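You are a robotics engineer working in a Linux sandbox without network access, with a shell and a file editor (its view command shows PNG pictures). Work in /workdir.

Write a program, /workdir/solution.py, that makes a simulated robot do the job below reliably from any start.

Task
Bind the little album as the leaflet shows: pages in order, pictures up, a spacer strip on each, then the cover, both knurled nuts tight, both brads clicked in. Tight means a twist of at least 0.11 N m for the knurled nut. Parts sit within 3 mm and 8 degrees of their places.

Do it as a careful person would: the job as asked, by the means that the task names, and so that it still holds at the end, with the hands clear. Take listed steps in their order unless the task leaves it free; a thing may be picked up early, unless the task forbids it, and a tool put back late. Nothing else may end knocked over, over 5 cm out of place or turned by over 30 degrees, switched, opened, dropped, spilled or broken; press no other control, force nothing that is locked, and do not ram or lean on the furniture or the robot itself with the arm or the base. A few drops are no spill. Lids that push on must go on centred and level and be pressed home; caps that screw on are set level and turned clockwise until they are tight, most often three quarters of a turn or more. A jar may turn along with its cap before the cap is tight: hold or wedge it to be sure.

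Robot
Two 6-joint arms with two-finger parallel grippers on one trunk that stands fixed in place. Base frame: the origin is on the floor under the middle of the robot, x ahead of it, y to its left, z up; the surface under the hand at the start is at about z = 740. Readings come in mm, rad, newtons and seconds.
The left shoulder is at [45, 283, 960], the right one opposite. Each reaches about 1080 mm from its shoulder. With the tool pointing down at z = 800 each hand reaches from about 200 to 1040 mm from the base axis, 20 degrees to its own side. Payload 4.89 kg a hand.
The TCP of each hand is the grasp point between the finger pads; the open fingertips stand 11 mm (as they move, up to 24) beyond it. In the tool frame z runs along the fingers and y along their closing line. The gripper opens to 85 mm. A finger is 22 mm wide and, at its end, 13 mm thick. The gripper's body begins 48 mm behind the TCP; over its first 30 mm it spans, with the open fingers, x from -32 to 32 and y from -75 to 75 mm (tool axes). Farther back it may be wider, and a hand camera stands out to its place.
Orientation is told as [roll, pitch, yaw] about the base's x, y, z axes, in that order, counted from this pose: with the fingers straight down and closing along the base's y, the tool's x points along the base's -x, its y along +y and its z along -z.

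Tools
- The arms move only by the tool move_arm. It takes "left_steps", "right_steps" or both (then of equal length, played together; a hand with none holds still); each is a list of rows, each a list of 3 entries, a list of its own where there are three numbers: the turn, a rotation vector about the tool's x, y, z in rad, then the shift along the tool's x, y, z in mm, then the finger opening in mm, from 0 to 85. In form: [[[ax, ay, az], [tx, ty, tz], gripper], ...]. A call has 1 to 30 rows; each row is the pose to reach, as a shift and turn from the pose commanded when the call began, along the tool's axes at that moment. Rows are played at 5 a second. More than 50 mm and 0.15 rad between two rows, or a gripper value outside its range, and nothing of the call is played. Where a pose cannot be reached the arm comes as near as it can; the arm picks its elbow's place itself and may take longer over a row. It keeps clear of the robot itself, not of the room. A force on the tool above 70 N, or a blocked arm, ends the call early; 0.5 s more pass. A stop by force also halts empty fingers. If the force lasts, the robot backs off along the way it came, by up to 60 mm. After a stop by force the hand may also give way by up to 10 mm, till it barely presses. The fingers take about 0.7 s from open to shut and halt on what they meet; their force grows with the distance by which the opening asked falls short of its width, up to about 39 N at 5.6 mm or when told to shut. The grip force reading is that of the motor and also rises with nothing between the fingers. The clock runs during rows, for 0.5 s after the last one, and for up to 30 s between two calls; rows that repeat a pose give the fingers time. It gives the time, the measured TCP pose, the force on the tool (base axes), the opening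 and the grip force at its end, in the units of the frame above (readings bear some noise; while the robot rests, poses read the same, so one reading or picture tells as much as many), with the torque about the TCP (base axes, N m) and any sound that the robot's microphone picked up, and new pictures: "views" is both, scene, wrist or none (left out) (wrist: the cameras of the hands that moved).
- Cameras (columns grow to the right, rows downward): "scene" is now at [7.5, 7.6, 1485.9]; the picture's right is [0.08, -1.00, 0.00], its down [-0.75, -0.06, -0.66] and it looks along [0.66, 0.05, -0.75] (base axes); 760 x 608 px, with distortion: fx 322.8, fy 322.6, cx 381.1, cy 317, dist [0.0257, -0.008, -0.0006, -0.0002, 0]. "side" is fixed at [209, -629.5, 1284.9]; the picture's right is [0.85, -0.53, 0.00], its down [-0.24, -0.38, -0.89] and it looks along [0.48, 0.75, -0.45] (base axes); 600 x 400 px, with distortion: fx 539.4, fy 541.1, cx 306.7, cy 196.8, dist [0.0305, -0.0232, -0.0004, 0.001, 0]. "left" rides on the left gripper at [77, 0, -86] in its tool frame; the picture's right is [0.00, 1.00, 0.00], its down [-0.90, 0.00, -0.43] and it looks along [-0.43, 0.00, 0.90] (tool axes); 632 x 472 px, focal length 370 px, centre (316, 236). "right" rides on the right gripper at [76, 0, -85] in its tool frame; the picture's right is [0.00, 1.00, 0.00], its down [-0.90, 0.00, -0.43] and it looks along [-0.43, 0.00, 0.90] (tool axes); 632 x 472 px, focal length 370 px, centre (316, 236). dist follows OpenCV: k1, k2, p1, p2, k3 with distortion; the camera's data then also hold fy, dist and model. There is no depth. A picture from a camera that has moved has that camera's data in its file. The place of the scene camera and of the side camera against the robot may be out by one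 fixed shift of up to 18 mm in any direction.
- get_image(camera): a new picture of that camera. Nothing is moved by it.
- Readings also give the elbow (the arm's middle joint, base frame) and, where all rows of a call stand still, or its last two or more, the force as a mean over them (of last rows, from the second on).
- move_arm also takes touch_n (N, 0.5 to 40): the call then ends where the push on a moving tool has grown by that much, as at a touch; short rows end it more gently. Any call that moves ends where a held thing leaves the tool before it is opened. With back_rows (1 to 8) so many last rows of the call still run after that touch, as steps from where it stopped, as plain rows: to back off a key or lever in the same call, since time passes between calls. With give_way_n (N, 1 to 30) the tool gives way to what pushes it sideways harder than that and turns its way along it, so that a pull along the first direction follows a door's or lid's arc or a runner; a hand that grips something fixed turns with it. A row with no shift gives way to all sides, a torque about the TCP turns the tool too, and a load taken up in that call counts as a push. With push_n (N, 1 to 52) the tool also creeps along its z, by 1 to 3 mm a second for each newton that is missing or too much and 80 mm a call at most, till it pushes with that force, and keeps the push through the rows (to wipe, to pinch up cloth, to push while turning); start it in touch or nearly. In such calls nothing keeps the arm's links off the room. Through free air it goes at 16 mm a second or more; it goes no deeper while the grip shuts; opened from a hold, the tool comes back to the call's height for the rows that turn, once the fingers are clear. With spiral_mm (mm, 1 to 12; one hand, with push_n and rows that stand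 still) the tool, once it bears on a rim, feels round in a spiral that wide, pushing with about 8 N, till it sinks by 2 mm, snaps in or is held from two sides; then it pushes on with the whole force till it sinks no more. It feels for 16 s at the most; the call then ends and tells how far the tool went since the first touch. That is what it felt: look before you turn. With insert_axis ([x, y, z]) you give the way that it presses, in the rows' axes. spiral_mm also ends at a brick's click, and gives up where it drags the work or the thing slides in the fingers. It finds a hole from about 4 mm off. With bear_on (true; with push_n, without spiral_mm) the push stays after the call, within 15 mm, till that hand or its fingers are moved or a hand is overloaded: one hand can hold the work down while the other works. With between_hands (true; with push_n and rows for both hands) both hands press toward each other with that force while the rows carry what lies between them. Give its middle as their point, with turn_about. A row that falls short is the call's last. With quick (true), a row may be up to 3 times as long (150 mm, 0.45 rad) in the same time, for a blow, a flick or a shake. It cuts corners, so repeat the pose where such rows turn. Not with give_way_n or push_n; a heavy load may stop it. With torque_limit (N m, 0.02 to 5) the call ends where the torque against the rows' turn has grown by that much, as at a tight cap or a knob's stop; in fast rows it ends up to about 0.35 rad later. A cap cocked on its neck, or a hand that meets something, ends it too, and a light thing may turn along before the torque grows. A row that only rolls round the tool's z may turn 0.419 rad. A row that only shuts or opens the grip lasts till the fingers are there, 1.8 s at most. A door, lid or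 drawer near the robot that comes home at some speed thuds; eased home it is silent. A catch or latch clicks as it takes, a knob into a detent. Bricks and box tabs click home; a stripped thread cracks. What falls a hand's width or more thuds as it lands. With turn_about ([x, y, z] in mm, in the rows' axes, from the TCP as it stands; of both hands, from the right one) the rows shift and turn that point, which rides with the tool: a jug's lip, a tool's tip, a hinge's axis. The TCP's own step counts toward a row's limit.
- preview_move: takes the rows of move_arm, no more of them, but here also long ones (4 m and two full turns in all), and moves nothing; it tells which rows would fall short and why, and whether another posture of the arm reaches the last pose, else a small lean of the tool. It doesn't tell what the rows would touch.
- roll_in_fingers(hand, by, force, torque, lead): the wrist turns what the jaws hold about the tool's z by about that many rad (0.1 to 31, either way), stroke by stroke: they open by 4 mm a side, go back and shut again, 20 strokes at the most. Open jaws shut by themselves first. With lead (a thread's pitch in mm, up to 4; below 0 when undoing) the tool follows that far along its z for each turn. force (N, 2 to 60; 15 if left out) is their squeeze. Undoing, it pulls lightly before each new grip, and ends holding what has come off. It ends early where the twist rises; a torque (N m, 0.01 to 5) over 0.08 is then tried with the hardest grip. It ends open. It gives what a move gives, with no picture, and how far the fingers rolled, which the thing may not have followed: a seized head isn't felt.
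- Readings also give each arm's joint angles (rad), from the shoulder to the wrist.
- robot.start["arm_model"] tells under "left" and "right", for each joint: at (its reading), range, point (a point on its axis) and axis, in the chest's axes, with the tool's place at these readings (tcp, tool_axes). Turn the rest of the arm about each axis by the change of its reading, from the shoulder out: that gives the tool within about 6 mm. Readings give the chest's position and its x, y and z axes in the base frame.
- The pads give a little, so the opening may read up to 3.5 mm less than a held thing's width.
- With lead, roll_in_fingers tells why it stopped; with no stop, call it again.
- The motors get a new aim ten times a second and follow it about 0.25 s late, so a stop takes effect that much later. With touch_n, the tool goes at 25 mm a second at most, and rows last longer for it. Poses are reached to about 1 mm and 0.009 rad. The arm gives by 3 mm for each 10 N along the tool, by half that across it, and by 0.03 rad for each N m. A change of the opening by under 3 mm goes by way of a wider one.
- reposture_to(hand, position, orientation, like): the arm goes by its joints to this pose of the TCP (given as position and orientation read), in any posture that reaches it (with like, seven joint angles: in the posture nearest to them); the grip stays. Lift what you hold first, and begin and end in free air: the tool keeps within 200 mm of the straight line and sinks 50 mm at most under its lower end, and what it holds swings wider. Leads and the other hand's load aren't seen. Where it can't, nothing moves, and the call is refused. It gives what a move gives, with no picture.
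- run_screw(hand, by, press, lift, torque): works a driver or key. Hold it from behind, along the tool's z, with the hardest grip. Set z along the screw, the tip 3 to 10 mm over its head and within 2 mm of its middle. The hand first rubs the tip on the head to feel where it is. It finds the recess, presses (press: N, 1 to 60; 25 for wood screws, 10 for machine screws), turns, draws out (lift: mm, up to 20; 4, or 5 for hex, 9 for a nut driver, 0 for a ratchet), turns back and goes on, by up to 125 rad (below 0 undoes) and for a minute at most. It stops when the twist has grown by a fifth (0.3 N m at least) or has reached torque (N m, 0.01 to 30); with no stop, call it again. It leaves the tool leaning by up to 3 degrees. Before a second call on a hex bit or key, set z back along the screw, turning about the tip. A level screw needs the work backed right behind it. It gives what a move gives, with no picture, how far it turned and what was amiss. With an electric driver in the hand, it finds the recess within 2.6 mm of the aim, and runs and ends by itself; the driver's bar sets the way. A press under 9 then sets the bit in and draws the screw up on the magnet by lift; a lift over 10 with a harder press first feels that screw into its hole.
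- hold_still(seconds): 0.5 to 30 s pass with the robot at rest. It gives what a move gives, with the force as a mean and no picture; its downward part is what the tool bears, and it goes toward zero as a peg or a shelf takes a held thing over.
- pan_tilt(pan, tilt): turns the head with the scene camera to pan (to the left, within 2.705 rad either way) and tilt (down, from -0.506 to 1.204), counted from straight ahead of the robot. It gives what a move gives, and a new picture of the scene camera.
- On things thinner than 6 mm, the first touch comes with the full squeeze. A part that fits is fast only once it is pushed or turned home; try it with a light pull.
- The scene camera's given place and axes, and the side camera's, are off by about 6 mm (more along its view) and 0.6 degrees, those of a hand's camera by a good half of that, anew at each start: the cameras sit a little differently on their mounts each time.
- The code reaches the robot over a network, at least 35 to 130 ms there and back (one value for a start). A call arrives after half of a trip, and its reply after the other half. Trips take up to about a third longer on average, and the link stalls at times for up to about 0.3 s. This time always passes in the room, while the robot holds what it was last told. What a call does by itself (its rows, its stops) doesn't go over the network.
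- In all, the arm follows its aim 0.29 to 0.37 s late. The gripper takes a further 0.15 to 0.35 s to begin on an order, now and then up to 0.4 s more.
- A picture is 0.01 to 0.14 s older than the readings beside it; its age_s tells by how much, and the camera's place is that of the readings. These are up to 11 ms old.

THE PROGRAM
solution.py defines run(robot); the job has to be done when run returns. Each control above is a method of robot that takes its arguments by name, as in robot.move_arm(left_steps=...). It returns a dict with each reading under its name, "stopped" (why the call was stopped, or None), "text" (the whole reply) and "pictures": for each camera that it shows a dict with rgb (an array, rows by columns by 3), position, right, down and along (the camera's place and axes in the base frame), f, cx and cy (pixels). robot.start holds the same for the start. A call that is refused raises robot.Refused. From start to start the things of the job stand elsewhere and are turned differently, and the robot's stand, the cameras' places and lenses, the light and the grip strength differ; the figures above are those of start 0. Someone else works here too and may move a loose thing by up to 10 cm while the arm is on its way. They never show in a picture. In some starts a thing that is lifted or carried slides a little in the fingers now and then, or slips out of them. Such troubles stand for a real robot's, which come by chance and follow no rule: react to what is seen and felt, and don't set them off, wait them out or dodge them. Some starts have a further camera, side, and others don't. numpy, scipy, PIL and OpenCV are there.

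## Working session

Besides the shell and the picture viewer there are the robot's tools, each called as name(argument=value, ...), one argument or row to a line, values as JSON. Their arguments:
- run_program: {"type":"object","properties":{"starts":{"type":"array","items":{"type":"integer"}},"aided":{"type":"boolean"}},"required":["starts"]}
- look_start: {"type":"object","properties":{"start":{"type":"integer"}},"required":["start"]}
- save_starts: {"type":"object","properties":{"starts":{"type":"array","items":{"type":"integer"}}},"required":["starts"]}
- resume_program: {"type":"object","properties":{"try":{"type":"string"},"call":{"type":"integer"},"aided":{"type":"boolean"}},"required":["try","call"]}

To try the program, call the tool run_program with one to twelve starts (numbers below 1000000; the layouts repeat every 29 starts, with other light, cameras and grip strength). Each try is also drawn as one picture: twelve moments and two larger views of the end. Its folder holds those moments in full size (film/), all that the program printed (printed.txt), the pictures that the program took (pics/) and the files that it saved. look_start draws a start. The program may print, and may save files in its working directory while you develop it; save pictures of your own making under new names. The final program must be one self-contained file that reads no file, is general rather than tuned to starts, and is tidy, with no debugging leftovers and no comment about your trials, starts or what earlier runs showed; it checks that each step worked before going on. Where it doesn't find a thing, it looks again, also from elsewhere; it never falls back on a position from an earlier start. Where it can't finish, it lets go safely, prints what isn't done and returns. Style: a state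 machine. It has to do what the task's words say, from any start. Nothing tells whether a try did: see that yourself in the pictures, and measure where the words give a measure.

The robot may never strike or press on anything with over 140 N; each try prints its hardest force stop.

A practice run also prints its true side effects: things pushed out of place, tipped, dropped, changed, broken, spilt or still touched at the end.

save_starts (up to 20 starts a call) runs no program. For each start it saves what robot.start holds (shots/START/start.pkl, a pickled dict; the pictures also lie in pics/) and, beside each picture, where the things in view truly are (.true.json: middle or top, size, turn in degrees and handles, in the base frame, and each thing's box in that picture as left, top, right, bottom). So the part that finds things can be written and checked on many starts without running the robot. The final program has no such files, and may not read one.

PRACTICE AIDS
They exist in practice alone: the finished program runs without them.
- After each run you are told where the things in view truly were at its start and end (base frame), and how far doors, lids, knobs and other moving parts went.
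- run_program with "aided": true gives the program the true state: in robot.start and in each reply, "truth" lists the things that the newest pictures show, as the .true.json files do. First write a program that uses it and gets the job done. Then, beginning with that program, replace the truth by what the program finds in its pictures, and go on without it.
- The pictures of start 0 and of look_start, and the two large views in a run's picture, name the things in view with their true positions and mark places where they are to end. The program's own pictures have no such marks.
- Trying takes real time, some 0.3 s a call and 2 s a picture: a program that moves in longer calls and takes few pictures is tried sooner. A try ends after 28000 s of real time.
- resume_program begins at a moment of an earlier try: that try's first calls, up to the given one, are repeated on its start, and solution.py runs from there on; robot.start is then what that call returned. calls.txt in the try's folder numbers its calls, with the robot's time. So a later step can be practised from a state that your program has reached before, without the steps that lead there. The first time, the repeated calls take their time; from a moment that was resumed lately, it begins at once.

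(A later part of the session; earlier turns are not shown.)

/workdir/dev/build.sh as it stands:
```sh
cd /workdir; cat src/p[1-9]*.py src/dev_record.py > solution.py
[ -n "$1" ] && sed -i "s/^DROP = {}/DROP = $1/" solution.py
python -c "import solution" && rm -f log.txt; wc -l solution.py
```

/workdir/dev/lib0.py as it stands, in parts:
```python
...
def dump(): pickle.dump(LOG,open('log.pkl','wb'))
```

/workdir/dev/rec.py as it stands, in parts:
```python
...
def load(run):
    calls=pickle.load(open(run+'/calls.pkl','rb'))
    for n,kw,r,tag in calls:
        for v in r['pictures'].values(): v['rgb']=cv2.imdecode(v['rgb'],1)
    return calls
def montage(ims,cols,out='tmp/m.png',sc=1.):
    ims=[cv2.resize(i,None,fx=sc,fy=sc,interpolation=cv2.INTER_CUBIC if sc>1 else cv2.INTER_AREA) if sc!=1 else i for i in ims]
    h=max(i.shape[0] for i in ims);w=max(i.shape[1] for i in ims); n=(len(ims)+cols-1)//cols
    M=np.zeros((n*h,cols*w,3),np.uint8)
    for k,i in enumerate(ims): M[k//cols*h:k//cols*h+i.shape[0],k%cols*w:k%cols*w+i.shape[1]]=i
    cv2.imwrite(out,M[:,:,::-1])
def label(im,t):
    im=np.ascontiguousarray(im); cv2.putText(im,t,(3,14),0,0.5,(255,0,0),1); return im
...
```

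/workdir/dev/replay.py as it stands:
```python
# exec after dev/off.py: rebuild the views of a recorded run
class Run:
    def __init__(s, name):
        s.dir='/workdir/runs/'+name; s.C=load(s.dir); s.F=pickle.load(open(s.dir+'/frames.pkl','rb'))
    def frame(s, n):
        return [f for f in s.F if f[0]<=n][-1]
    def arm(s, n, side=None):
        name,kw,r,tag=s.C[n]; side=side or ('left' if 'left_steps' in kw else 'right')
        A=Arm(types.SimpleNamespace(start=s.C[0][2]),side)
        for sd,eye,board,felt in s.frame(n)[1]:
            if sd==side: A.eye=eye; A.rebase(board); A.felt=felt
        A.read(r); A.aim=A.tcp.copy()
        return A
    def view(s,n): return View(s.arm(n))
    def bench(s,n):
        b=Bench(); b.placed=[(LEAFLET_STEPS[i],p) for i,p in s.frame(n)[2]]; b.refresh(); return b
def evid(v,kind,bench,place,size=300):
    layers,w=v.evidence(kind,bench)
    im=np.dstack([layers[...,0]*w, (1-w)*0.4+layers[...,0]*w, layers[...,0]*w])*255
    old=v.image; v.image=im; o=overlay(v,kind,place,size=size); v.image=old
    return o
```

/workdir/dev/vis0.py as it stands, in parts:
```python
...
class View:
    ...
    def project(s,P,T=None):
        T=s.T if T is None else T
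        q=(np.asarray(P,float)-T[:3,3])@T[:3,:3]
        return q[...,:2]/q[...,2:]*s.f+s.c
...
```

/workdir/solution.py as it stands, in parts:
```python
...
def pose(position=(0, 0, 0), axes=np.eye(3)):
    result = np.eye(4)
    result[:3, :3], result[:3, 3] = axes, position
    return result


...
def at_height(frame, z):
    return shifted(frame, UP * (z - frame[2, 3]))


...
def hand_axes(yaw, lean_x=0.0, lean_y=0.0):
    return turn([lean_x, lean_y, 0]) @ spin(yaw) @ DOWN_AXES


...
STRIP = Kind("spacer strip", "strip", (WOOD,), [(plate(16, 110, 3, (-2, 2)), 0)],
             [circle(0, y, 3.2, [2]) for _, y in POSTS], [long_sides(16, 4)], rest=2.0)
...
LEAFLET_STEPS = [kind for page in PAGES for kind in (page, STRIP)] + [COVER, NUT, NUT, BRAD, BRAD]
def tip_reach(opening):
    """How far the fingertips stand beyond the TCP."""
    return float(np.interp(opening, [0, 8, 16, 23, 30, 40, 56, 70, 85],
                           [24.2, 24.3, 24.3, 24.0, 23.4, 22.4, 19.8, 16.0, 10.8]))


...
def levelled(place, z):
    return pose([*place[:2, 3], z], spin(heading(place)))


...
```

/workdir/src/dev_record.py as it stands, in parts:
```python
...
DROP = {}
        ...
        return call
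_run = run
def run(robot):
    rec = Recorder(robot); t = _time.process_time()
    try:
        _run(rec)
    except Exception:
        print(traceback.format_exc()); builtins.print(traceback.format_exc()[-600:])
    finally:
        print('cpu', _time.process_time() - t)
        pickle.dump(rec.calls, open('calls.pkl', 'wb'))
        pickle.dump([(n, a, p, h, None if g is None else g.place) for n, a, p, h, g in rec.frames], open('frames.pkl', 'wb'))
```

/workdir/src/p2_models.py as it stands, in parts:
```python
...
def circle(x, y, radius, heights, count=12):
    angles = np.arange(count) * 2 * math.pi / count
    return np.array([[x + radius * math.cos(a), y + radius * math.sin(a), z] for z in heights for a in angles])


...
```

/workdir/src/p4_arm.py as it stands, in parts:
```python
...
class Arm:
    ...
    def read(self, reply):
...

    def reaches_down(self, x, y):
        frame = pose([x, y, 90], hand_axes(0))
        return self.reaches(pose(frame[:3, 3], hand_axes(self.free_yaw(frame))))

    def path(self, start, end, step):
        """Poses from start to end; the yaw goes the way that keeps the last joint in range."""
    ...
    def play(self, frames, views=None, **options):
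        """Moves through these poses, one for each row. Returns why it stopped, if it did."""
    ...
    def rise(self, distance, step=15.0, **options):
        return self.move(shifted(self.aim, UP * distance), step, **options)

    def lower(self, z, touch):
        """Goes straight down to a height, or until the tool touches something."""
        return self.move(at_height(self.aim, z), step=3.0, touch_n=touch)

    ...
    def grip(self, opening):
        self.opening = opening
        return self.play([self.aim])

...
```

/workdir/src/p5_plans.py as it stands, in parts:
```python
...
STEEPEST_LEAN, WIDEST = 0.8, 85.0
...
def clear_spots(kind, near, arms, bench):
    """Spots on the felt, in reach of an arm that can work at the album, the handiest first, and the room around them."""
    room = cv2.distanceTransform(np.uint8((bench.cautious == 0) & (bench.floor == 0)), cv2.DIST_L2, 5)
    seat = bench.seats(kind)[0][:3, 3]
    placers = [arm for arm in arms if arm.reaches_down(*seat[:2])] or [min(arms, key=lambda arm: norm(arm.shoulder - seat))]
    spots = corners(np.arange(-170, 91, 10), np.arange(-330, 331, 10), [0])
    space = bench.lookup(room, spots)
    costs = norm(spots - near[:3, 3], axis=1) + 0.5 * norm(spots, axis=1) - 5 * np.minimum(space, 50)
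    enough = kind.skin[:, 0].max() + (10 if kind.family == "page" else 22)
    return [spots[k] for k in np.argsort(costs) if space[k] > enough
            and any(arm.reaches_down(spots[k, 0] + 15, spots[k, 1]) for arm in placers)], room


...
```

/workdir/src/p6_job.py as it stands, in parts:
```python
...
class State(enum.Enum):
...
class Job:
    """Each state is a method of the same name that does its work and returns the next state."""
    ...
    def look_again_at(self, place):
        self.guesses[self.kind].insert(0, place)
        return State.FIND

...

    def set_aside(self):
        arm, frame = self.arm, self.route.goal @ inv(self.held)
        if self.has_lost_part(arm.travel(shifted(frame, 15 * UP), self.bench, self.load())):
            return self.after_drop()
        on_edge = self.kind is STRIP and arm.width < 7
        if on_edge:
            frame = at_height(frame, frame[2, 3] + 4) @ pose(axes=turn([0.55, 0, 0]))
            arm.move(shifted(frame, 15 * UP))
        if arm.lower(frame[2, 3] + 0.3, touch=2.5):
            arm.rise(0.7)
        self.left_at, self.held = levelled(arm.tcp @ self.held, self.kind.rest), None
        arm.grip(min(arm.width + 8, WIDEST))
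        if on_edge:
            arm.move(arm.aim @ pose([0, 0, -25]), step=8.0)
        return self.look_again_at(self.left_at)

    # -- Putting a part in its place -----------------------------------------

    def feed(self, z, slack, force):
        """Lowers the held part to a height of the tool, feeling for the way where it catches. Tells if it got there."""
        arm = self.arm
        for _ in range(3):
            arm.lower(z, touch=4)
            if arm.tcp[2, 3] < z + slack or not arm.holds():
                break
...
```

```bash
cd /workdir && python - <<'E'
p='src/p6_job.py'; s=open(p).read()
old=s[s.index("        on_edge = self.kind is STRIP and arm.width < 7\n"):s.index("    # -- Putting a part in its place")]
new='''        if arm.lower(frame[2, 3] + 0.3, touch=2.5):
            arm.rise(0.7)
        on_edge = self.kind is STRIP and arm.width < 7
        self.left_at, self.held = levelled(arm.tcp @ self.held, self.kind.rest), None
        arm.grip(min(arm.width + 8, WIDEST))
        if on_edge:
            raised = at_height(arm.aim, 10.5 + tip_reach(arm.opening))
            arm.play(arm.path(arm.aim, raised, 5.0) + [raised @ pose([0, y, 0]) for y in range(0, 17, 4)])
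        return self.look_again_at(self.left_at)

'''
s=s.replace(old,new)
s=s.replace('''    def set_aside(self):
''','''    def set_aside(self):
        """Puts the held part down on the felt. A strip that stands on its edge is then pushed over."""
''')
open(p,'w').write(s)
p='src/p4_arm.py'; s=open(p).read()
s=s.replace('''    def reaches_down(self, x, y):
        frame = pose([x, y, 90], hand_axes(0))''','''    def reaches_down(self, x, y, z=90):
        frame = pose([x, y, z], hand_axes(0))''')
open(p,'w').write(s)
p='src/p5_plans.py'; s=open(p).read()
s=s.replace("placers = [arm for arm in arms if arm.reaches_down(*seat[:2])] or","placers = [arm for arm in arms if arm.reaches_down(*seat[:2], 130)] or")
open(p,'w').write(s)
p='src/dev_record.py'; s=open(p).read()
s=s.replace("        pickle.dump(rec.calls, open('calls.pkl', 'wb'))\n","        for k in range(0, len(rec.calls), 200): pickle.dump(rec.calls[k:k + 200], open('calls%d.pkl' % (k // 200), 'wb'))\n")
s=s.replace("_run = run\n","""TEST = None
if TEST:
    LEAFLET_STEPS[:] = TEST
    _plan = Job.plan
    def _skip(self):
        self.bench.placed.append((self.kind, pose([0, 0, 10]))); return State.NEXT_STEP
    Job.plan = _skip
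_run = run
""")
open(p,'w').write(s)
p='dev/rec.py'; s=open(p).read()
s=s.replace("    calls=pickle.load(open(run+'/calls.pkl','rb'))\n","    import glob\n    calls=[c for f in sorted(glob.glob(run+'/calls*.pkl')) for c in pickle.load(open(f,'rb'))]\n")
open(p,'w').write(s)
open('dev/build.sh','w').write('''cd /workdir; cat src/p[1-9]*.py src/dev_record.py > solution.py
[ -n "$1" ] && sed -i "s/^DROP = {}/DROP = $1/" solution.py
[ -n "$2" ] && sed -i "s/^TEST = None/TEST = $2/" solution.py
python -c "import solution" && rm -f log.txt; wc -l solution.py
''')
E
sh dev/build.sh "{}" "[BRAD, BRAD]"; cat tmp/t9.py | head -40
```

```text
1675 solution.py
# planner on the true layouts
exec(open('/workdir/dev/off.py').read())
import json
KIND={k.name:k for k in LEAFLET_STEPS}
for s in [int(a) for a in sys.argv[1:]] or range(29):
    st=pickle.load(open(f'shots/{s}/start.pkl','rb')); T={}
    for f in glob.glob(f'shots/{s}/pics/*.true.json'):
        for t in json.load(open(f))['things']:
            if t['name'] in KIND: T[t['name'],tuple(t['centre'])]=t
    B=np.array([t for t in T.values() if t['name']=='purple page'][0]['centre'])+[32,-152,-12.]
    arms=[Arm(types.SimpleNamespace(start=st),x) for x in('right','left')]
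    for a in arms: a.rebase(pose(B))
    bench=Bench(); parts=[]
    for t in T.values():
        k=KIND[t['name']]; P=pose(np.array(t['centre'])-B,spin(math.radians(t['yaw']+90)))
        if t['tilt']<2: P[2,3]=bench.support(k,P)+k.rest
        parts.append([k,P,t['tilt']])
    out=[]; t0=time.time()
    for k in LEAFLET_STEPS:
        p=min([p for p in parts if p[0] is k],key=lambda p:norm(p[1][:2,3])); parts=[q for q in parts if q is not p]
        m=np.zeros(bench.SHAPE,np.uint8)
        for q in parts: cv2.fillConvexPoly(m,cv2.convexHull(np.round(apply(q[1],q[0].points)[:,1::-1]-bench.ORIGIN[::-1]).astype(np.int32)),1)
        bench.loose=cv2.dilate(m,np.ones((3,3)))>0; bench.refresh(); P=p[1]; txt=''
        if p[2]>=2: txt='~'; P[2,3]=bench.support(k,P)+k.rest
        if True:
          for it in range(4):
            for a in arms: a.aim=pose([-200,a.sign*440,220],hand_axes(0))
            a=arms[int(P[1,3]>70)]; a.aim=a.viewpoint(P[:3,3],210,0)
            S=Sighting(P,p[2]<2 or it>0,1); R=None
            for grid in(bench.cautious,bench.fixed):
                o=grasps(k,P,arms,bench,grid); R=plan_to_seat(k,S,o,bench,grid) or plan_aside(k,S,o,arms,bench)
                if R: break
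                if k is STRIP and grid is bench.cautious:
                    R=plan_drag(P,arms,bench)
                    if R: break
                txt+='!'
            if R is None: txt+='NONE%s'%P[:2,3]; break
            if isinstance(R,tuple): P2=R[2]@inv(R[1])@P; txt+='drag%s>'%np.round(P2[:2,3]-P[:2,3]); P=P2; continue
            g=R.grasp; h=inv(g.frame)@P
            txt+=g.arm.side[0].upper()+('o%.0f'%h[0,3] if abs(h[0,3])>1 and not lean_of(g.frame)>0.01 else '')+('l%.1f'%lean_of(g.frame) if lean_of(g.frame)>0.01 else '')+('n' if g.opening-g.width<8 else '')+('p' if k is BRAD and g.width>20 else '')
```

run_program(
  starts=[33],
  aided=true,
)

```text
start 33: the program ran to its end; ended at 95 s after 30 calls; force stops 0; side effects: none; picture: runs/019_start33/film.png
truly, at the start (base frame, mm): red page middle [601.0, 200.0, 761.0], turned -90.0 degrees; spacer strip middle [531.0, -465.0, 749.0], turned -40.0 degrees; yellow page middle [498.0, 57.0, 761.0], turned -90.0 degrees; spacer strip middle [414.0, -112.0, 742.0], turned 93.0 degrees; blue page middle [704.0, 57.0, 761.0], turned -90.0 degrees; spacer strip middle [685.0, -485.0, 748.0], turned -80.0 degrees; green page middle [498.0, 200.0, 761.0], turned -90.0 degrees; spacer strip middle [614.0, -398.0, 751.0], turned -76.0 degrees; purple page middle [601.0, 57.0, 761.0], turned -90.0 degrees; spacer strip middle [723.0, -197.0, 760.0], turned -107.0 degrees; front cover middle [704.0, 200.0, 761.0], turned -90.0 degrees; knurled nut middle [577.0, -171.0, 755.0], turned 60.0 degrees; knurled nut middle [480.0, -121.0, 755.0], turned -17.0 degrees; daisy brad middle [757.0, -357.0, 757.0], turned -149.0 degrees; daisy brad middle [453.0, -428.0, 757.0], turned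 136.0 degrees; back cover middle [633.0, -95.0, 778.0], turned -90.0 degrees
truly, at the end (base frame, mm): red page middle [601.0, 200.0, 761.0], turned -90.0 degrees; spacer strip middle [531.0, -465.0, 749.0], turned -40.0 degrees; yellow page middle [498.0, 57.0, 761.0], turned -90.0 degrees; spacer strip middle [414.0, -112.0, 742.0], turned 93.0 degrees; blue page middle [704.0, 57.0, 761.0], turned -90.0 degrees; spacer strip middle [685.0, -485.0, 748.0], turned -80.0 degrees; green page middle [498.0, 200.0, 761.0], turned -90.0 degrees; spacer strip middle [614.0, -398.0, 751.0], turned -76.0 degrees; purple page middle [601.0, 57.0, 761.0], turned -90.0 degrees; spacer strip middle [723.0, -196.0, 760.0], turned -107.0 degrees; front cover middle [704.0, 200.0, 761.0], turned -90.0 degrees; knurled nut middle [577.0, -171.0, 755.0], turned 60.0 degrees; knurled nut middle [480.0, -121.0, 755.0], turned -17.0 degrees; daisy brad middle [757.0, -357.0, 757.0], turned -149.0 degrees; daisy brad middle [453.0, -428.0, 757.0], turned 136.0 degrees; folded teal baby t-shirt middle [608.0, -756.0, 770.0], turned -89.0 degrees
The album is bound.
```

```bash
cd /workdir && grep -v "^   #[0-9] \|^   #1[0-7] " runs/019_start33/log.txt | cut -c1-170; cat > tmp/a5.py <<'E'
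exec(open('dev/off.py').read()); exec(open('dev/replay.py').read())
R=Run('019_start33'); ims=[]
for n in range(18,len(R.C)):
    if not R.C[n][2]['pictures'] or 'left_steps' in R.C[n][1]: continue
    v=R.view(n); im=np.clip(v.image,0,255).astype(np.uint8).copy()
    uv=v.project(np.array([161,-259,-2.])); 
    if not(0<uv[0]<632 and 0<uv[1]<472): continue
    cv2.circle(im,tuple(uv.astype(int)),15,(255,0,0),1)
    q=v.project(np.array([[152,-195,-9],[152,215,-9],[152+130,215,257],[152+130,-195,257.]])); cv2.polylines(im,[q.astype(np.int32)],True,(0,255,0),1)
    ims.append(label(im,str(n)))
montage(ims,2)
E
python tmp/a5.py
```

```text
LOCATE_BOARD  #1
CALIBRATE  #1
 * cal right [633.06 -94.87 748.25] -0.012 1195 0.967 0.748
 * cal left [632.84 -94.79 749.16] -0.008 1310 0.994 -0.058
NEXT_STEP  #18
FIND daisy brad #18
SURVEY daisy brad #18
   #18 t56 l n3 g0  [618.6, -94.9, 814.2] [-0.002, 0.0, -1.578] w 0.1 33.6 F [0.8, -1.0, -0.2] Tz 0.01 
   #19 t59 l n13 g28 {'views': 'wrist'} [511.5, 138.3, 980.9] [0.001, -0.003, -0.009] w 28.0 0.0 F [-0.4, 0.7, -0.2] Tz -0.03 
   #20 t61 l n6 g28 {'views': 'wrist'} [710.2, 136.5, 981.2] [0.001, -0.001, -0.01] w 28.0 0.1 F [-0.1, 0.3, -0.1] Tz 0.01 
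   #21 t64 l n10 g28  [438.5, 346.5, 969.4] [0.001, -0.005, -0.01] w 28.0 0.0 F [0.3, -0.7, 0.5] Tz 0.01 
   #22 t67 r n11 g28 {'views': 'wrist'} [501.3, -154.8, 976.9] [-0.003, 0.003, -0.009] w 28.0 0.0 F [-0.1, 0.7, 0.3] Tz -0.03 
   #23 t69 r n8 g28 {'views': 'wrist'} [502.4, -404.0, 982.6] [0.0, 0.002, -0.009] w 28.0 0.1 F [0.3, -0.1, 0.3] Tz -0.02 
   #24 t71 r n6 g28 {'views': 'wrist'} [703.2, -403.0, 982.9] [-0.002, 0.003, -0.009] w 28.0 0.0 F [-0.6, -0.2, -0.6] Tz -0.02 
   #25 t74 r n8 g28 {'views': 'wrist'} [701.6, -154.1, 980.2] [-0.002, 0.003, -0.009] w 28.0 0.1 F [-0.4, 0.2, 0.1] Tz 0.0 
 * survey daisy brad [(1.0, array([-175.5, -335.5])), (0.99, array([ 126., -262.]))]
FIND daisy brad #26
   #26 t79 r n10 g28 {'views': 'wrist'} [489.5, -373.2, 837.2] [-0.002, 0.002, -0.009] w 28.0 0.0 F [0.4, 0.0, -0.5] Tz -0.01 
   #27 t81 r n4 g28 {'views': 'wrist'} [486.8, -483.3, 835.2] [0.0, 0.002, -0.009] w 28.0 0.2 F [-0.7, 0.4, -0.3] Tz 0.01 
 * seen daisy brad at [-175.96 -335.24   10.  ] yaw -2.34 tilt 0.00 level True agr 0.86
NEXT_STEP daisy brad #28
FIND daisy brad #28
   #28 t87 r n10 g28 {'views': 'wrist'} [791.5, -303.4, 878.3] [-0.002, 0.002, -0.009] w 28.0 0.1 F [0.7, 0.4, 0.5] Tz 0.01 
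   #29 t90 r n6 g28 {'views': 'wrist'} [790.2, -411.3, 848.4] [-0.002, 0.002, -0.009] w 28.0 0.0 F [-0.1, -0.2, 0.2] Tz 0.0 
 * seen daisy brad at [ 126.97 -260.37   10.46] yaw 1.07 tilt 0.05 level False agr 0.85
NEXT_STEP daisy brad #30
FINISH daisy brad #30
   #30 t95 r n12 g28  [430.6, -533.2, 968.7] [-0.002, 0.002, -0.009] w 28.0 0.1 F [0.5, -0.1, 0.8] Tz 0.01 
The album is bound.
cpu 12.284597363000001
```

View /workdir/tmp/m.png

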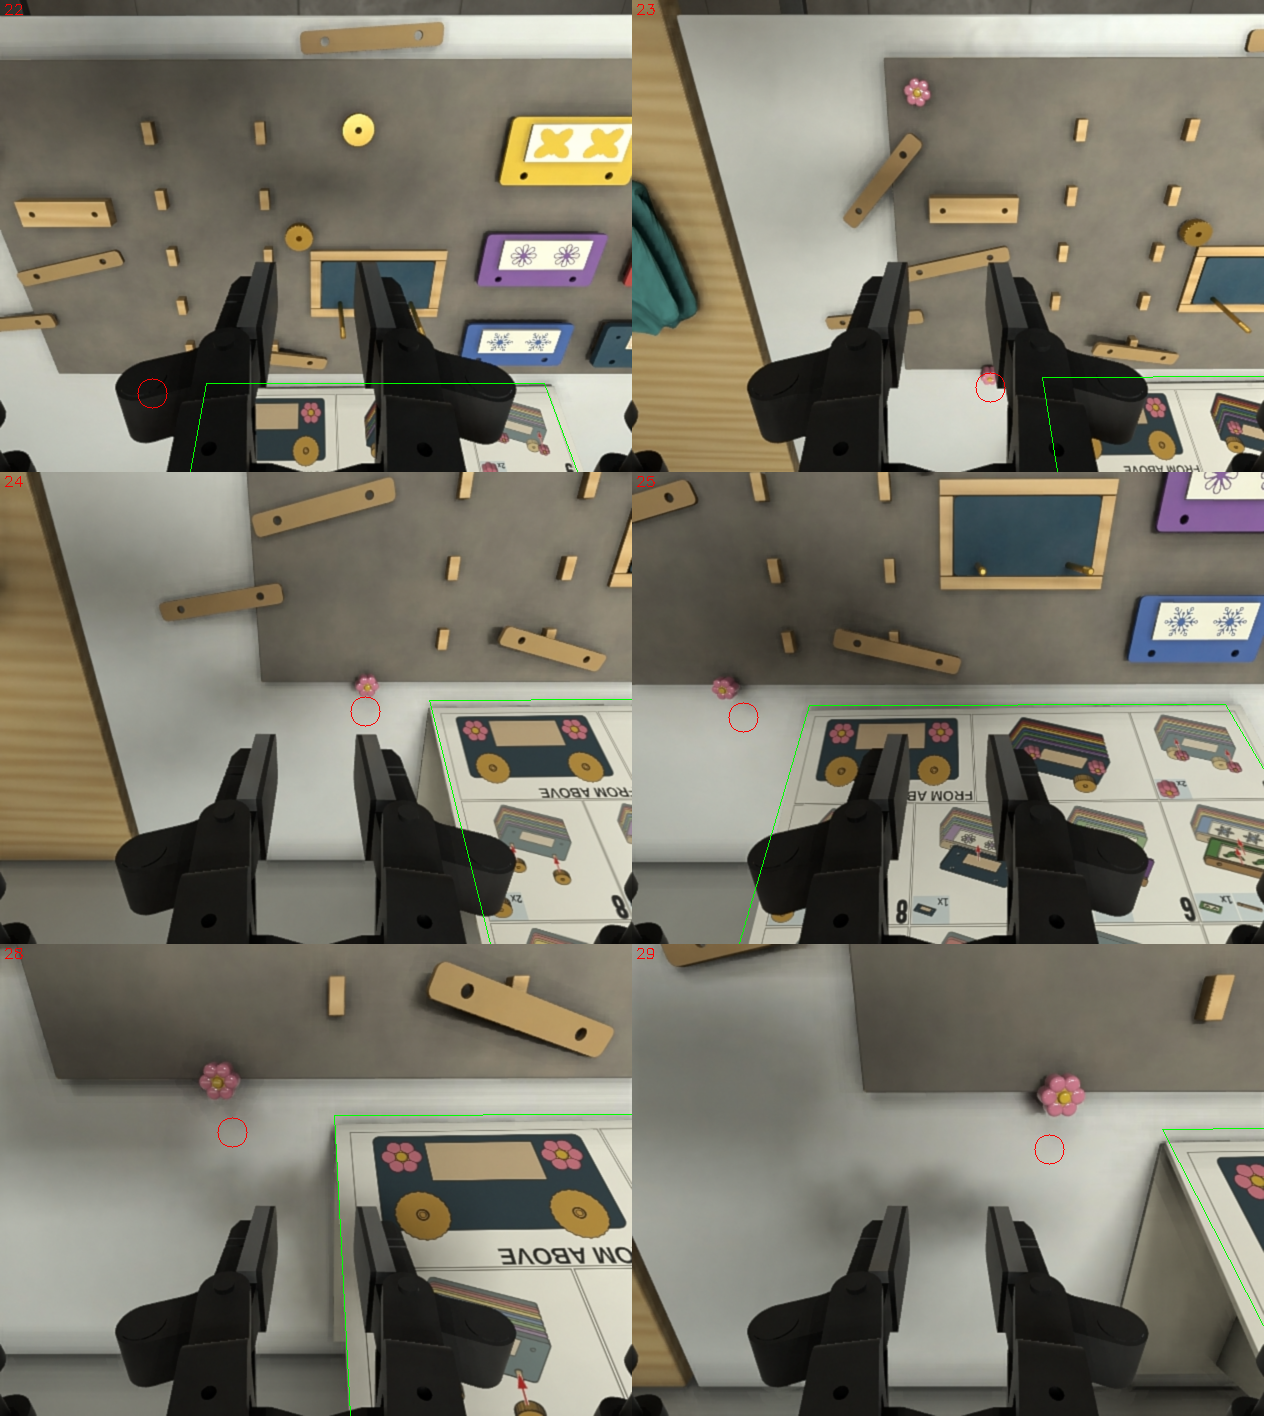

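```bash
cd /workdir && sh dev/build.sh
```

```text
1675 solution.py
```

run_program(
  starts=[33,51,44,41],
  aided=true,
)

```text
start 33: the program ran to its end; ended at 1155 s after 484 calls; force stops 0; side effects: none; picture: runs/020_start33/film.png
truly, at the start (base frame, mm): red page middle [601.0, 200.0, 761.0], turned -90.0 degrees; spacer strip middle [531.0, -465.0, 749.0], turned -40.0 degrees; yellow page middle [498.0, 57.0, 761.0], turned -90.0 degrees; spacer strip middle [414.0, -112.0, 742.0], turned 93.0 degrees; blue page middle [704.0, 57.0, 761.0], turned -90.0 degrees; spacer strip middle [685.0, -485.0, 748.0], turned -80.0 degrees; green page middle [498.0, 200.0, 761.0], turned -90.0 degrees; spacer strip middle [614.0, -398.0, 751.0], turned -76.0 degrees; purple page middle [601.0, 57.0, 761.0], turned -90.0 degrees; spacer strip middle [723.0, -197.0, 760.0], turned -107.0 degrees; front cover middle [704.0, 200.0, 761.0], turned -90.0 degrees; knurled nut middle [577.0, -171.0, 755.0], turned 60.0 degrees; knurled nut middle [480.0, -121.0, 755.0], turned -17.0 degrees; daisy brad middle [757.0, -357.0, 757.0], turned -149.0 degrees; daisy brad middle [453.0, -428.0, 757.0], turned 136.0 degrees; back cover middle [633.0, -95.0, 778.0], turned -90.0 degrees
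truly, at the end (base frame, mm): red page middle [630.0, -94.0, 758.0], turned -90.0 degrees; spacer strip middle [650.0, -95.0, 781.0], turned -90.0 degrees; yellow page middle [630.0, -95.0, 765.0], turned -89.0 degrees; spacer strip middle [650.0, -96.0, 767.0], turned 91.0 degrees; blue page middle [631.0, -94.0, 772.0], turned -90.0 degrees; spacer strip middle [651.0, -95.0, 788.0], turned 91.0 degrees; green page middle [631.0, -95.0, 779.0], turned -90.0 degrees; spacer strip middle [651.0, -94.0, 774.0], turned -90.0 degrees; purple page middle [630.0, -96.0, 786.0], turned -90.0 degrees; spacer strip middle [650.0, -95.0, 760.0], turned -90.0 degrees; front cover middle [632.0, -95.0, 793.0], turned -90.0 degrees; knurled nut middle [651.0, -131.0, 801.0], turned -2.0 degrees; knurled nut middle [650.0, -59.0, 801.0], turned -84.0 degrees; daisy brad middle [617.0, -54.0, 798.0], turned 150.0 degrees; daisy brad middle [618.0, -136.0, 798.0], turned 150.0 degrees; folded teal baby t-shirt middle [608.0, -756.0, 770.0], turned -89.0 degrees
The album is bound.

start 51: the program ran to its end; ended at 1169 s after 482 calls; force stops 0; side effects: none; picture: runs/020_start51/film.png
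truly, at the start (base frame, mm): red page middle [801.0, 350.0, 761.0], turned -90.0 degrees; spacer strip middle [827.0, -344.0, 747.0], turned 72.0 degrees; yellow page middle [698.0, 207.0, 761.0], turned -90.0 degrees; spacer strip middle [894.0, -317.0, 749.0], turned -76.0 degrees; blue page middle [904.0, 207.0, 761.0], turned -90.0 degrees; spacer strip middle [736.0, 115.0, 751.0], turned 0.0 degrees; green page middle [698.0, 350.0, 761.0], turned -90.0 degrees; spacer strip middle [669.0, -193.0, 751.0], turned 144.0 degrees; purple page middle [801.0, 207.0, 761.0], turned -90.0 degrees; spacer strip middle [694.0, -282.0, 751.0], turned 179.0 degrees; front cover middle [904.0, 350.0, 761.0], turned -90.0 degrees; knurled nut middle [765.0, -374.0, 746.0], turned 66.0 degrees; knurled nut middle [880.0, -127.0, 755.0], turned 10.0 degrees; daisy brad middle [620.0, 58.0, 747.0], turned 166.0 degrees; daisy brad middle [925.0, -229.0, 757.0], turned -174.0 degrees; album project board middle [793.0, 55.0, 750.0], turned -90.0 degrees
truly, at the end (base frame, mm): red page middle [832.0, 54.0, 758.0], turned -90.0 degrees; spacer strip middle [853.0, 53.0, 788.0], turned 89.0 degrees; yellow page middle [832.0, 55.0, 765.0], turned -91.0 degrees; spacer strip middle [852.0, 53.0, 781.0], turned -92.0 degrees; blue page middle [832.0, 55.0, 772.0], turned -91.0 degrees; spacer strip middle [851.0, 54.0, 760.0], turned -91.0 degrees; green page middle [832.0, 54.0, 779.0], turned -91.0 degrees; spacer strip middle [852.0, 54.0, 767.0], turned 89.0 degrees; purple page middle [832.0, 54.0, 786.0], turned -91.0 degrees; spacer strip middle [851.0, 54.0, 774.0], turned -91.0 degrees; front cover middle [832.0, 54.0, 793.0], turned -91.0 degrees; knurled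 nut middle [853.0, 90.0, 801.0], turned -5.0 degrees; knurled nut middle [851.0, 18.0, 801.0], turned -36.0 degrees; daisy brad middle [818.0, 13.0, 798.0], turned 149.0 degrees; daisy brad middle [819.0, 95.0, 798.0], turned -150.0 degrees; folded teal baby t-shirt middle [807.0, -606.0, 770.0], turned -89.0 degrees
The album is bound.

start 44: the program ran to its end; ended at 1065 s after 452 calls; force stops 0; side effects: none; picture: runs/020_start44/film.png
truly, at the start (base frame, mm): red page middle [601.0, 200.0, 761.0], turned -90.0 degrees; spacer strip middle [631.0, -476.0, 748.0], turned 123.0 degrees; yellow page middle [498.0, 57.0, 761.0], turned -90.0 degrees; spacer strip middle [530.0, -478.0, 748.0], turned 44.0 degrees; blue page middle [704.0, 57.0, 761.0], turned -90.0 degrees; spacer strip middle [496.0, -293.0, 757.0], turned -102.0 degrees; green page middle [498.0, 200.0, 761.0], turned -90.0 degrees; spacer strip middle [439.0, -252.0, 751.0], turned -77.0 degrees; purple page middle [601.0, 57.0, 761.0], turned -90.0 degrees; spacer strip middle [544.0, -110.0, 751.0], turned 89.0 degrees; front cover middle [704.0, 200.0, 761.0], turned -90.0 degrees; knurled nut middle [703.0, -47.0, 755.0], turned -41.0 degrees; knurled nut middle [775.0, -385.0, 746.0], turned 103.0 degrees; daisy brad middle [702.0, -333.0, 757.0], turned 177.0 degrees; daisy brad middle [650.0, -204.0, 766.0], turned -121.0 degrees; album project board middle [593.0, -95.0, 750.0], turned -90.0 degrees
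truly, at the end (base frame, mm): red page middle [631.0, -96.0, 758.0], turned -89.0 degrees; spacer strip middle [651.0, -97.0, 781.0], turned 91.0 degrees; yellow page middle [631.0, -97.0, 765.0], turned -89.0 degrees; spacer strip middle [652.0, -96.0, 788.0], turned 90.0 degrees; blue page middle [631.0, -96.0, 772.0], turned -89.0 degrees; spacer strip middle [650.0, -96.0, 767.0], turned -89.0 degrees; green page middle [631.0, -96.0, 779.0], turned -89.0 degrees; spacer strip middle [651.0, -97.0, 774.0], turned -89.0 degrees; purple page middle [631.0, -98.0, 786.0], turned -89.0 degrees; spacer strip middle [650.0, -96.0, 760.0], turned 91.0 degrees; front cover middle [631.0, -97.0, 793.0], turned -90.0 degrees; knurled nut middle [651.0, -60.0, 801.0], turned -71.0 degrees; knurled nut middle [651.0, -132.0, 801.0], turned 62.0 degrees; daisy brad middle [618.0, -138.0, 798.0], turned -150.0 degrees; daisy brad middle [617.0, -56.0, 798.0], turned -149.0 degrees; folded teal baby t-shirt middle [607.0, -756.0, 770.0], turned -89.0 degrees
The album is bound.

start 41: the program ran to its end; ended at 1012 s after 417 calls; force stops 0; side effects: none; picture: runs/020_start41/film.png
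truly, at the start (base frame, mm): red page middle [651.0, 250.0, 761.0], turned -90.0 degrees; spacer strip middle [507.0, -169.0, 751.0], turned 71.0 degrees; yellow page middle [548.0, 107.0, 761.0], turned -90.0 degrees; spacer strip middle [586.0, -13.0, 751.0], turned 154.0 degrees; blue page middle [754.0, 107.0, 761.0], turned -90.0 degrees; spacer strip middle [731.0, -265.0, 751.0], turned -90.0 degrees; green page middle [548.0, 250.0, 761.0], turned -90.0 degrees; spacer strip middle [736.0, -151.0, 760.0], turned 174.0 degrees; purple page middle [651.0, 107.0, 761.0], turned -90.0 degrees; spacer strip middle [528.0, -209.0, 760.0], turned 81.0 degrees; front cover middle [754.0, 250.0, 761.0], turned -90.0 degrees; knurled nut middle [761.0, -125.0, 755.0], turned -80.0 degrees; knurled nut middle [480.0, -307.0, 755.0], turned 99.0 degrees; daisy brad middle [528.0, -365.0, 757.0], turned -148.0 degrees; daisy brad middle [570.0, -339.0, 757.0], turned 103.0 degrees; back cover middle [683.0, -45.0, 778.0], turned -90.0 degrees
truly, at the end (base frame, mm): red page middle [681.0, -45.0, 758.0], turned -90.0 degrees; spacer strip middle [702.0, -45.0, 774.0], turned 90.0 degrees; yellow page middle [681.0, -45.0, 765.0], turned -90.0 degrees; spacer strip middle [702.0, -46.0, 760.0], turned 90.0 degrees; blue page middle [681.0, -46.0, 772.0], turned -90.0 degrees; spacer strip middle [701.0, -46.0, 788.0], turned -90.0 degrees; green page middle [681.0, -45.0, 779.0], turned -90.0 degrees; spacer strip middle [700.0, -46.0, 767.0], turned -90.0 degrees; purple page middle [681.0, -45.0, 786.0], turned -91.0 degrees; spacer strip middle [701.0, -45.0, 781.0], turned 90.0 degrees; front cover middle [682.0, -46.0, 793.0], turned -91.0 degrees; knurled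 nut middle [701.0, -82.0, 801.0], turned -134.0 degrees; knurled nut middle [701.0, -10.0, 801.0], turned 26.0 degrees; daisy brad middle [667.0, -86.0, 798.0], turned -150.0 degrees; daisy brad middle [668.0, -4.0, 798.0], turned 149.0 degrees; folded teal baby t-shirt middle [657.0, -706.0, 770.0], turned -89.0 degrees
The album is bound.
```

```bash
cd /workdir; cat > dev/odd.sh <<'E'
cd /workdir; python dev/brief.py "$@" | sed 's/([^)]*)//g' | grep -v ": F \(SURVEY F \)\?\(~0\.[0-9]* \)\?P C \(St @*K\|Th @*Ti K\|Cl @*<snap#[0-9]*> K\) *\(B[-0-9.,]* *\)\?$" | grep -v "^LOC CAL $" | cut -c1-250
E
sh dev/odd.sh 020_start33 020_start51 020_start44 020_start41; grep "daisy" runs/020_start33/log.txt | grep "survey\|seen"; grep -h stroke runs/020_start41/log.txt; ls -la runs/020_start33 | head -20
```

```text
== 020_start33
#18 red: F SURVEY F P C LOST#34 F ~0.11 P C St K  
#57 spacer: F ~0.16 P ASIDE F P C St K  
#110 spacer: F DRAG F DRAG F P C St @@K  
#200 spacer: F ~0.26 P ASIDE F P C St K  
#250 spacer: F ~0.27 P ASIDE F P C LOST#272 F P C St @K  
#294 front: F P C LOST#304 St K  F ~0.40 P C St K  
#484 daisy: FIN The album is bound. cpu 122.825722992 
== 020_start51
#171 spacer: F ~0.24 P ASIDE F P C St @K  
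#224 spacer: F ~0.24 P ASIDE F P C St @K  
#353 knurle: F P ASIDE F P C Th @Ti K  
#449 daisy: F P ASIDE F P C Cl @<snap#475> K  
#482 daisy: FIN The album is bound. cpu 107.455893553 
== 020_start44
#86 spacer: F ~0.89 P ASIDE F P C St @K B0.6,-0.6  
#180 spacer: F ~0.23 P ASIDE F P C St @K  
#237 spacer: F ~0.25 P ASIDE F P C St @K B-0.6,0.5  
#452 daisy: FIN The album is bound. cpu 98.913536393 
== 020_start41
#121 spacer: F P ASIDE F P C St @K  
#314 knurle: F SURVEY F SURVEY F P C Th Ti K  
#417 daisy: FIN The album is bound. cpu 106.79791245199999 
 * survey daisy brad [(1.0, array([-180. , -332.5])), (1.0, array([ 123., -262.]))]
 * seen daisy brad at [-179.85 -333.25   10.  ] yaw 0.82 tilt 0.00 level True agr 0.88
 * seen daisy brad at [ 124.04 -262.05   10.  ] yaw 1.08 tilt 0.00 level True agr 0.87
 * stroke -0.030 0.030 -2.849
 * stroke -0.010 0.000 -2.846
 * stroke -0.010 -0.020 -2.853
 * stroke 0.010 -0.040 -2.853
 * stroke -0.020 0.020 -2.853
 * stroke -0.050 -0.010 -2.854
 * stroke 0.040 -0.060 0.400
 * stroke -0.060 -0.050 0.701
 * stroke 0.010 0.020 -2.850
 * stroke 0.010 0.000 -2.854
 * stroke -0.020 0.000 -2.851
 * stroke -0.030 -0.050 -2.849
 * stroke 0.010 0.020 -2.852
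 * stroke -0.030 -0.020 -2.848
 * stroke 0.010 -0.090 1.070
 * stroke 0.030 0.050 0.388
total 50396
drwxr-xr-x  4 agent agent     4096 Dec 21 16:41 .
drwxr-xr-x 50 agent agent     4096 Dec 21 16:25 ..
-rw-r--r--  1 agent agent    10096 Jan  1  1970 calls.txt
-rw-r--r--  1 agent agent 27018475 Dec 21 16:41 calls0.pkl
-rw-r--r--  1 agent agent 18332210 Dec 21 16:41 calls1.pkl
-rw-r--r--  1 agent agent  4687600 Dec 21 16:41 calls2.pkl
drwxr-xr-x  2 agent agent     4096 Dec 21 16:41 film
-rw-r--r--  1 agent agent  1323054 Jan  1  1970 film.png
-rw-r--r--  1 agent agent    26574 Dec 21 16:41 frames.pkl
-rw-r--r--  1 agent agent    74527 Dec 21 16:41 log.txt
drwxr-xr-x  2 agent agent    12288 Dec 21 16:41 pics
-rw-r--r--  1 agent agent       20 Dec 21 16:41 printed.txt
-rw-r--r--  1 agent agent    85561 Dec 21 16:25 solution.py
```

```bash
cd /workdir && sed -n '/^NEXT_STEP .*#294/,/^NEXT_STEP .*#3[0-9][0-9]/p' runs/020_start33/log.txt | cut -c1-260 | sed -n 6,48p; grep -B3 -A12 "#126 \|#138 " runs/018_start51/log.txt | sed -n '18,40p' | cut -c1-280
```

```text
 * seen front cover at [ 71.75 295.01  11.8 ] yaw 0.00 tilt 0.00 level True agr 0.96
PLAN front cover #297
 * plan left at [ 71.75 295.01  26.8 ] ang [-1.57  0.    0.  ] w 56.0 open 68.0 cost 0.4 -> seat [ 0.   0.  43.3] yaw 0.00 tilt 0.00
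PICK front cover #297
   #297 t725 l n4 g68 {'views': 'wrist'} [701.1, 200.3, 803.2] [0.0, -0.003, -1.567] w 67.9 0.1 F [-0.4, 0.9, 0.0] Tz -0.02 
 * before [-0.12 -0.37  0.  ] -0.001 0.970
   #298 t728 l n10 g68 {'touch_n': 3} [701.5, 200.0, 774.8] [0.0, -0.003, -1.567] w 67.9 0.1 F [-0.9, 0.1, 0.0] Tz 0.0 
   #299 t729 l n2 g68  [701.6, 201.1, 775.8] [0.0, -0.003, -1.567] w 67.9 0.1 F [-0.9, -0.1, -0.4] Tz -0.01 
   #300 t731 l n1 g48  [701.6, 201.1, 775.9] [0.0, -0.003, -1.567] w 56.0 32.2 F [1.0, -1.3, -0.3] Tz 0.0 
CARRY front cover #301
   #301 t732 l n2 g48  [700.9, 201.1, 792.3] [0.0, -0.003, -1.567] w 56.0 32.0 F [-0.3, -1.0, 0.2] Tz 0.01 
   #302 t735 l n9 g48 {'views': 'wrist'} [629.3, -93.3, 833.1] [0.0, -0.003, -1.567] w 56.0 31.9 F [-0.8, 0.3, 0.0] Tz 0.01 
 * in hand [-0.48 -0.17  0.  ] 0.001 0.960 1121.702 854.104
   #303 t736 l n2 g48  [631.2, -94.5, 833.5] [0.002, -0.003, -1.567] w 47.2 0.0 F [-0.4, -0.7, -0.1] Tz -0.01 
   #304 t737 l n2 g48  [631.1, -94.5, 833.1] [0.0, -0.003, -1.567] w 51.1 0.1 F [0.6, 0.1, -0.1] Tz 0.01 ['stopped in row 1 (left hand): the held thing left the tool; the commanded pose is now the measured one']
STACK front cover #305
   #305 t739 l n9 g48 {'touch_n': 4} [631.2, -94.3, 815.6] [0.0, -0.003, -1.569] w 47.7 0.1 F [0.1, 0.7, 1.5] Tz -0.01 ['stopped in row 9 (left hand): the force on the tool changed by as much as was asked; the commanded pose now li']
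   #306 t741 l n1 g64  [631.2, -94.3, 815.6] [0.0, -0.003, -1.569] w 63.8 0.0 F [0.4, -0.1, 0.5] Tz 0.01 
CHECK front cover #307
   #307 t742 l n1 g64  [631.1, -94.2, 821.6] [0.0, -0.003, -1.569] w 63.8 0.1 F [0.1, 0.8, -0.2] Tz -0.03 
   #308 t744 l n2 g0  [653.5, -93.4, 844.6] [0.0, -0.003, -1.569] w 0.0 29.6 F [0.6, 0.0, 0.1] Tz -0.03 
   #309 t745 l n11 g0 {'touch_n': 3} [653.3, -94.6, 838.3] [0.0, -0.003, -1.569] w 0.0 29.8 F [-1.2, -0.5, 0.0] Tz -0.03 ['stopped in row 5 (left hand): the force on the tool changed by as much as was asked; the commanded pose now li']
   #310 t747 l n5 g0 {'push_n': 8} [654.3, -94.9, 837.1] [0.005, -0.005, -1.567] w 0.0 30.9 F [3.0, 0.3, 6.8] Tz -0.02 
   #311 t748 l n3 g28 {'views': 'wrist'} [631.3, -130.4, 892.1] [-0.002, 0.007, -1.567] w 28.0 0.0 F [0.1, -1.6, 0.1] Tz -0.02 
 * board [-0.03 -0.01 -0.   -0.01] 166 1.000
 * check front cover 17.700 [-2.83 -2.55] -0.008 0.927
FIND front cover #312
   #312 t752 l n15 g28  [431.4, 346.1, 972.8] [0.002, 0.007, 0.0] w 28.0 0.1 F [0.0, 0.3, 0.2] Tz 0.0 
   #313 t756 r n14 g28 {'views': 'wrist'} [577.0, -66.0, 912.9] [0.007, 0.003, 1.573] w 28.3 0.0 F [0.4, -0.7, -0.2] Tz 0.0 
   #314 t758 r n4 g28 {'views': 'wrist'} [686.5, -67.0, 915.9] [0.0, 0.007, 1.573] w 28.3 0.1 F [-0.8, 0.8, 0.2] Tz -0.03 
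 * seen front cover at [-3.83 -1.87 52.08] yaw -0.01 tilt 0.40 level False agr 0.95
PLAN front cover #315
 * plan right at [-9.68 -1.82 65.9 ] ang [ 1.56 -0.   -0.4 ] w 56.0 open 68.0 cost 0.4 -> seat [ 0.   0.  43.3] yaw 0.00 tilt 0.00
PICK front cover #315
   #315 t766 r n4 g68 {'views': 'wrist'} [619.8, -96.0, 843.3] [-0.401, 0.002, 1.566] w 68.1 0.0 F [0.5, -0.3, -0.3] Tz 0.01 
 * before [-0.11 -0.41  0.  ] -0.003 0.967
   #316 t767 r n2 g68  [620.6, -96.8, 843.2] [-0.401, 0.003, 1.566] w 68.1 0.1 F [0.3, 0.3, 0.1] Tz 0.02 
   #317 t770 r n10 g68 {'touch_n': 3} [620.5, -97.9, 814.7] [-0.401, 0.003, 1.566] w 68.1 0.0 F [-0.1, -0.5, -0.7] Tz 0.01 
   #318 t771 r n2 g68  [620.5, -96.7, 815.1] [-0.401, 0.003, 1.566] w 68.1 0.2 F [0.2, 0.7, -0.6] Tz 0.01 
   #319 t772 r n1 g48  [620.4, -96.7, 815.3] [-0.401, 0.002, 1.566] w 55.9 32.1 F [-0.8, 0.6, 0.9] Tz 0.02 
CARRY front cover #320
   #320 t774 r n2 g48  [620.8, -95.8, 830.2] [-0.401, 0.002, 1.566] w 55.9 32.4 F [0.7, -0.4, -0.8] Tz 0.0 
   #321 t775 r n4 g48 {'views': 'wrist'} [630.4, -95.2, 833.2] [0.0, 0.0, 1.567] w 55.9 32.1 F [-0.5, 0.0, 0.0] Tz 0.04 
   #136 t347 r n2 g8  [852.3, 37.2, 839.8] [-0.001, -0.096, 1.559] w 15.7 24.9 F [0.1, -0.4, 0.1] Tz -0.01 
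   #137 t348 r n2 g8  [853.6, 38.3, 840.4] [0.007, -0.105, 1.558] w 15.7 24.7 F [0.2, 0.4, -1.1] Tz 0.0 
STACK spacer strip #138
   #138 t350 r n14 g8 {'touch_n': 4} [854.8, 38.4, 825.6] [0.007, -0.105, 1.558] w 8.2 0.0 F [-0.6, -0.6, 0.6] Tz 0.01 ['stopped in row 7 (right hand): the held thing left the tool; the commanded pose is now the measured one']
   #139 t351 r n1 g24  [855.0, 38.4, 826.2] [0.007, -0.105, 1.558] w 23.8 0.1 F [0.6, 0.3, 0.3] Tz 0.02 
CHECK spacer strip #140
   #140 t352 r n1 g24  [854.9, 37.9, 840.6] [0.007, -0.105, 1.558] w 23.8 0.1 F [-0.4, 0.5, 0.2] Tz 0.02 
   #141 t356 r n14 g24  [628.6, -382.0, 970.8] [0.0, 0.0, -0.009] w 23.8 0.1 F [0.2, 0.4, -0.8] Tz -0.03 
   #142 t359 l n14 g0  [854.8, 54.7, 842.7] [-0.002, 0.0, -1.581] w 0.0 29.4 F [0.1, -0.1, 0.1] Tz -0.02 
   #143 t364 l n17 g0 {'touch_n': 3} [856.6, 55.7, 799.0] [-0.002, 0.0, -1.58] w 0.0 26.1 F [-0.2, 0.1, 0.5] Tz 0.0 ['stopped in row 17 (left hand): the force on the tool changed by as much as was asked; the commanded pose now l']
   #144 t365 l n2 g0  [855.3, 55.7, 814.7] [-0.002, 0.0, -1.58] w 0.0 29.3 F [1.0, -0.5, 0.3] Tz -0.02 
   #145 t366 l n4 g28 {'views': 'wrist'} [852.1, 23.7, 892.4] [-0.002, 0.0, -1.581] w 28.1 0.0 F [0.0, 0.1, -0.3] Tz -0.02 
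 * board [ 0.1   0.41 -0.   -0.02] 156 0.987
 * check spacer strip -0.800 [-0.7   0.07] -0.001 0.993
NEXT_STEP spacer strip #146
FIND green page #146
```

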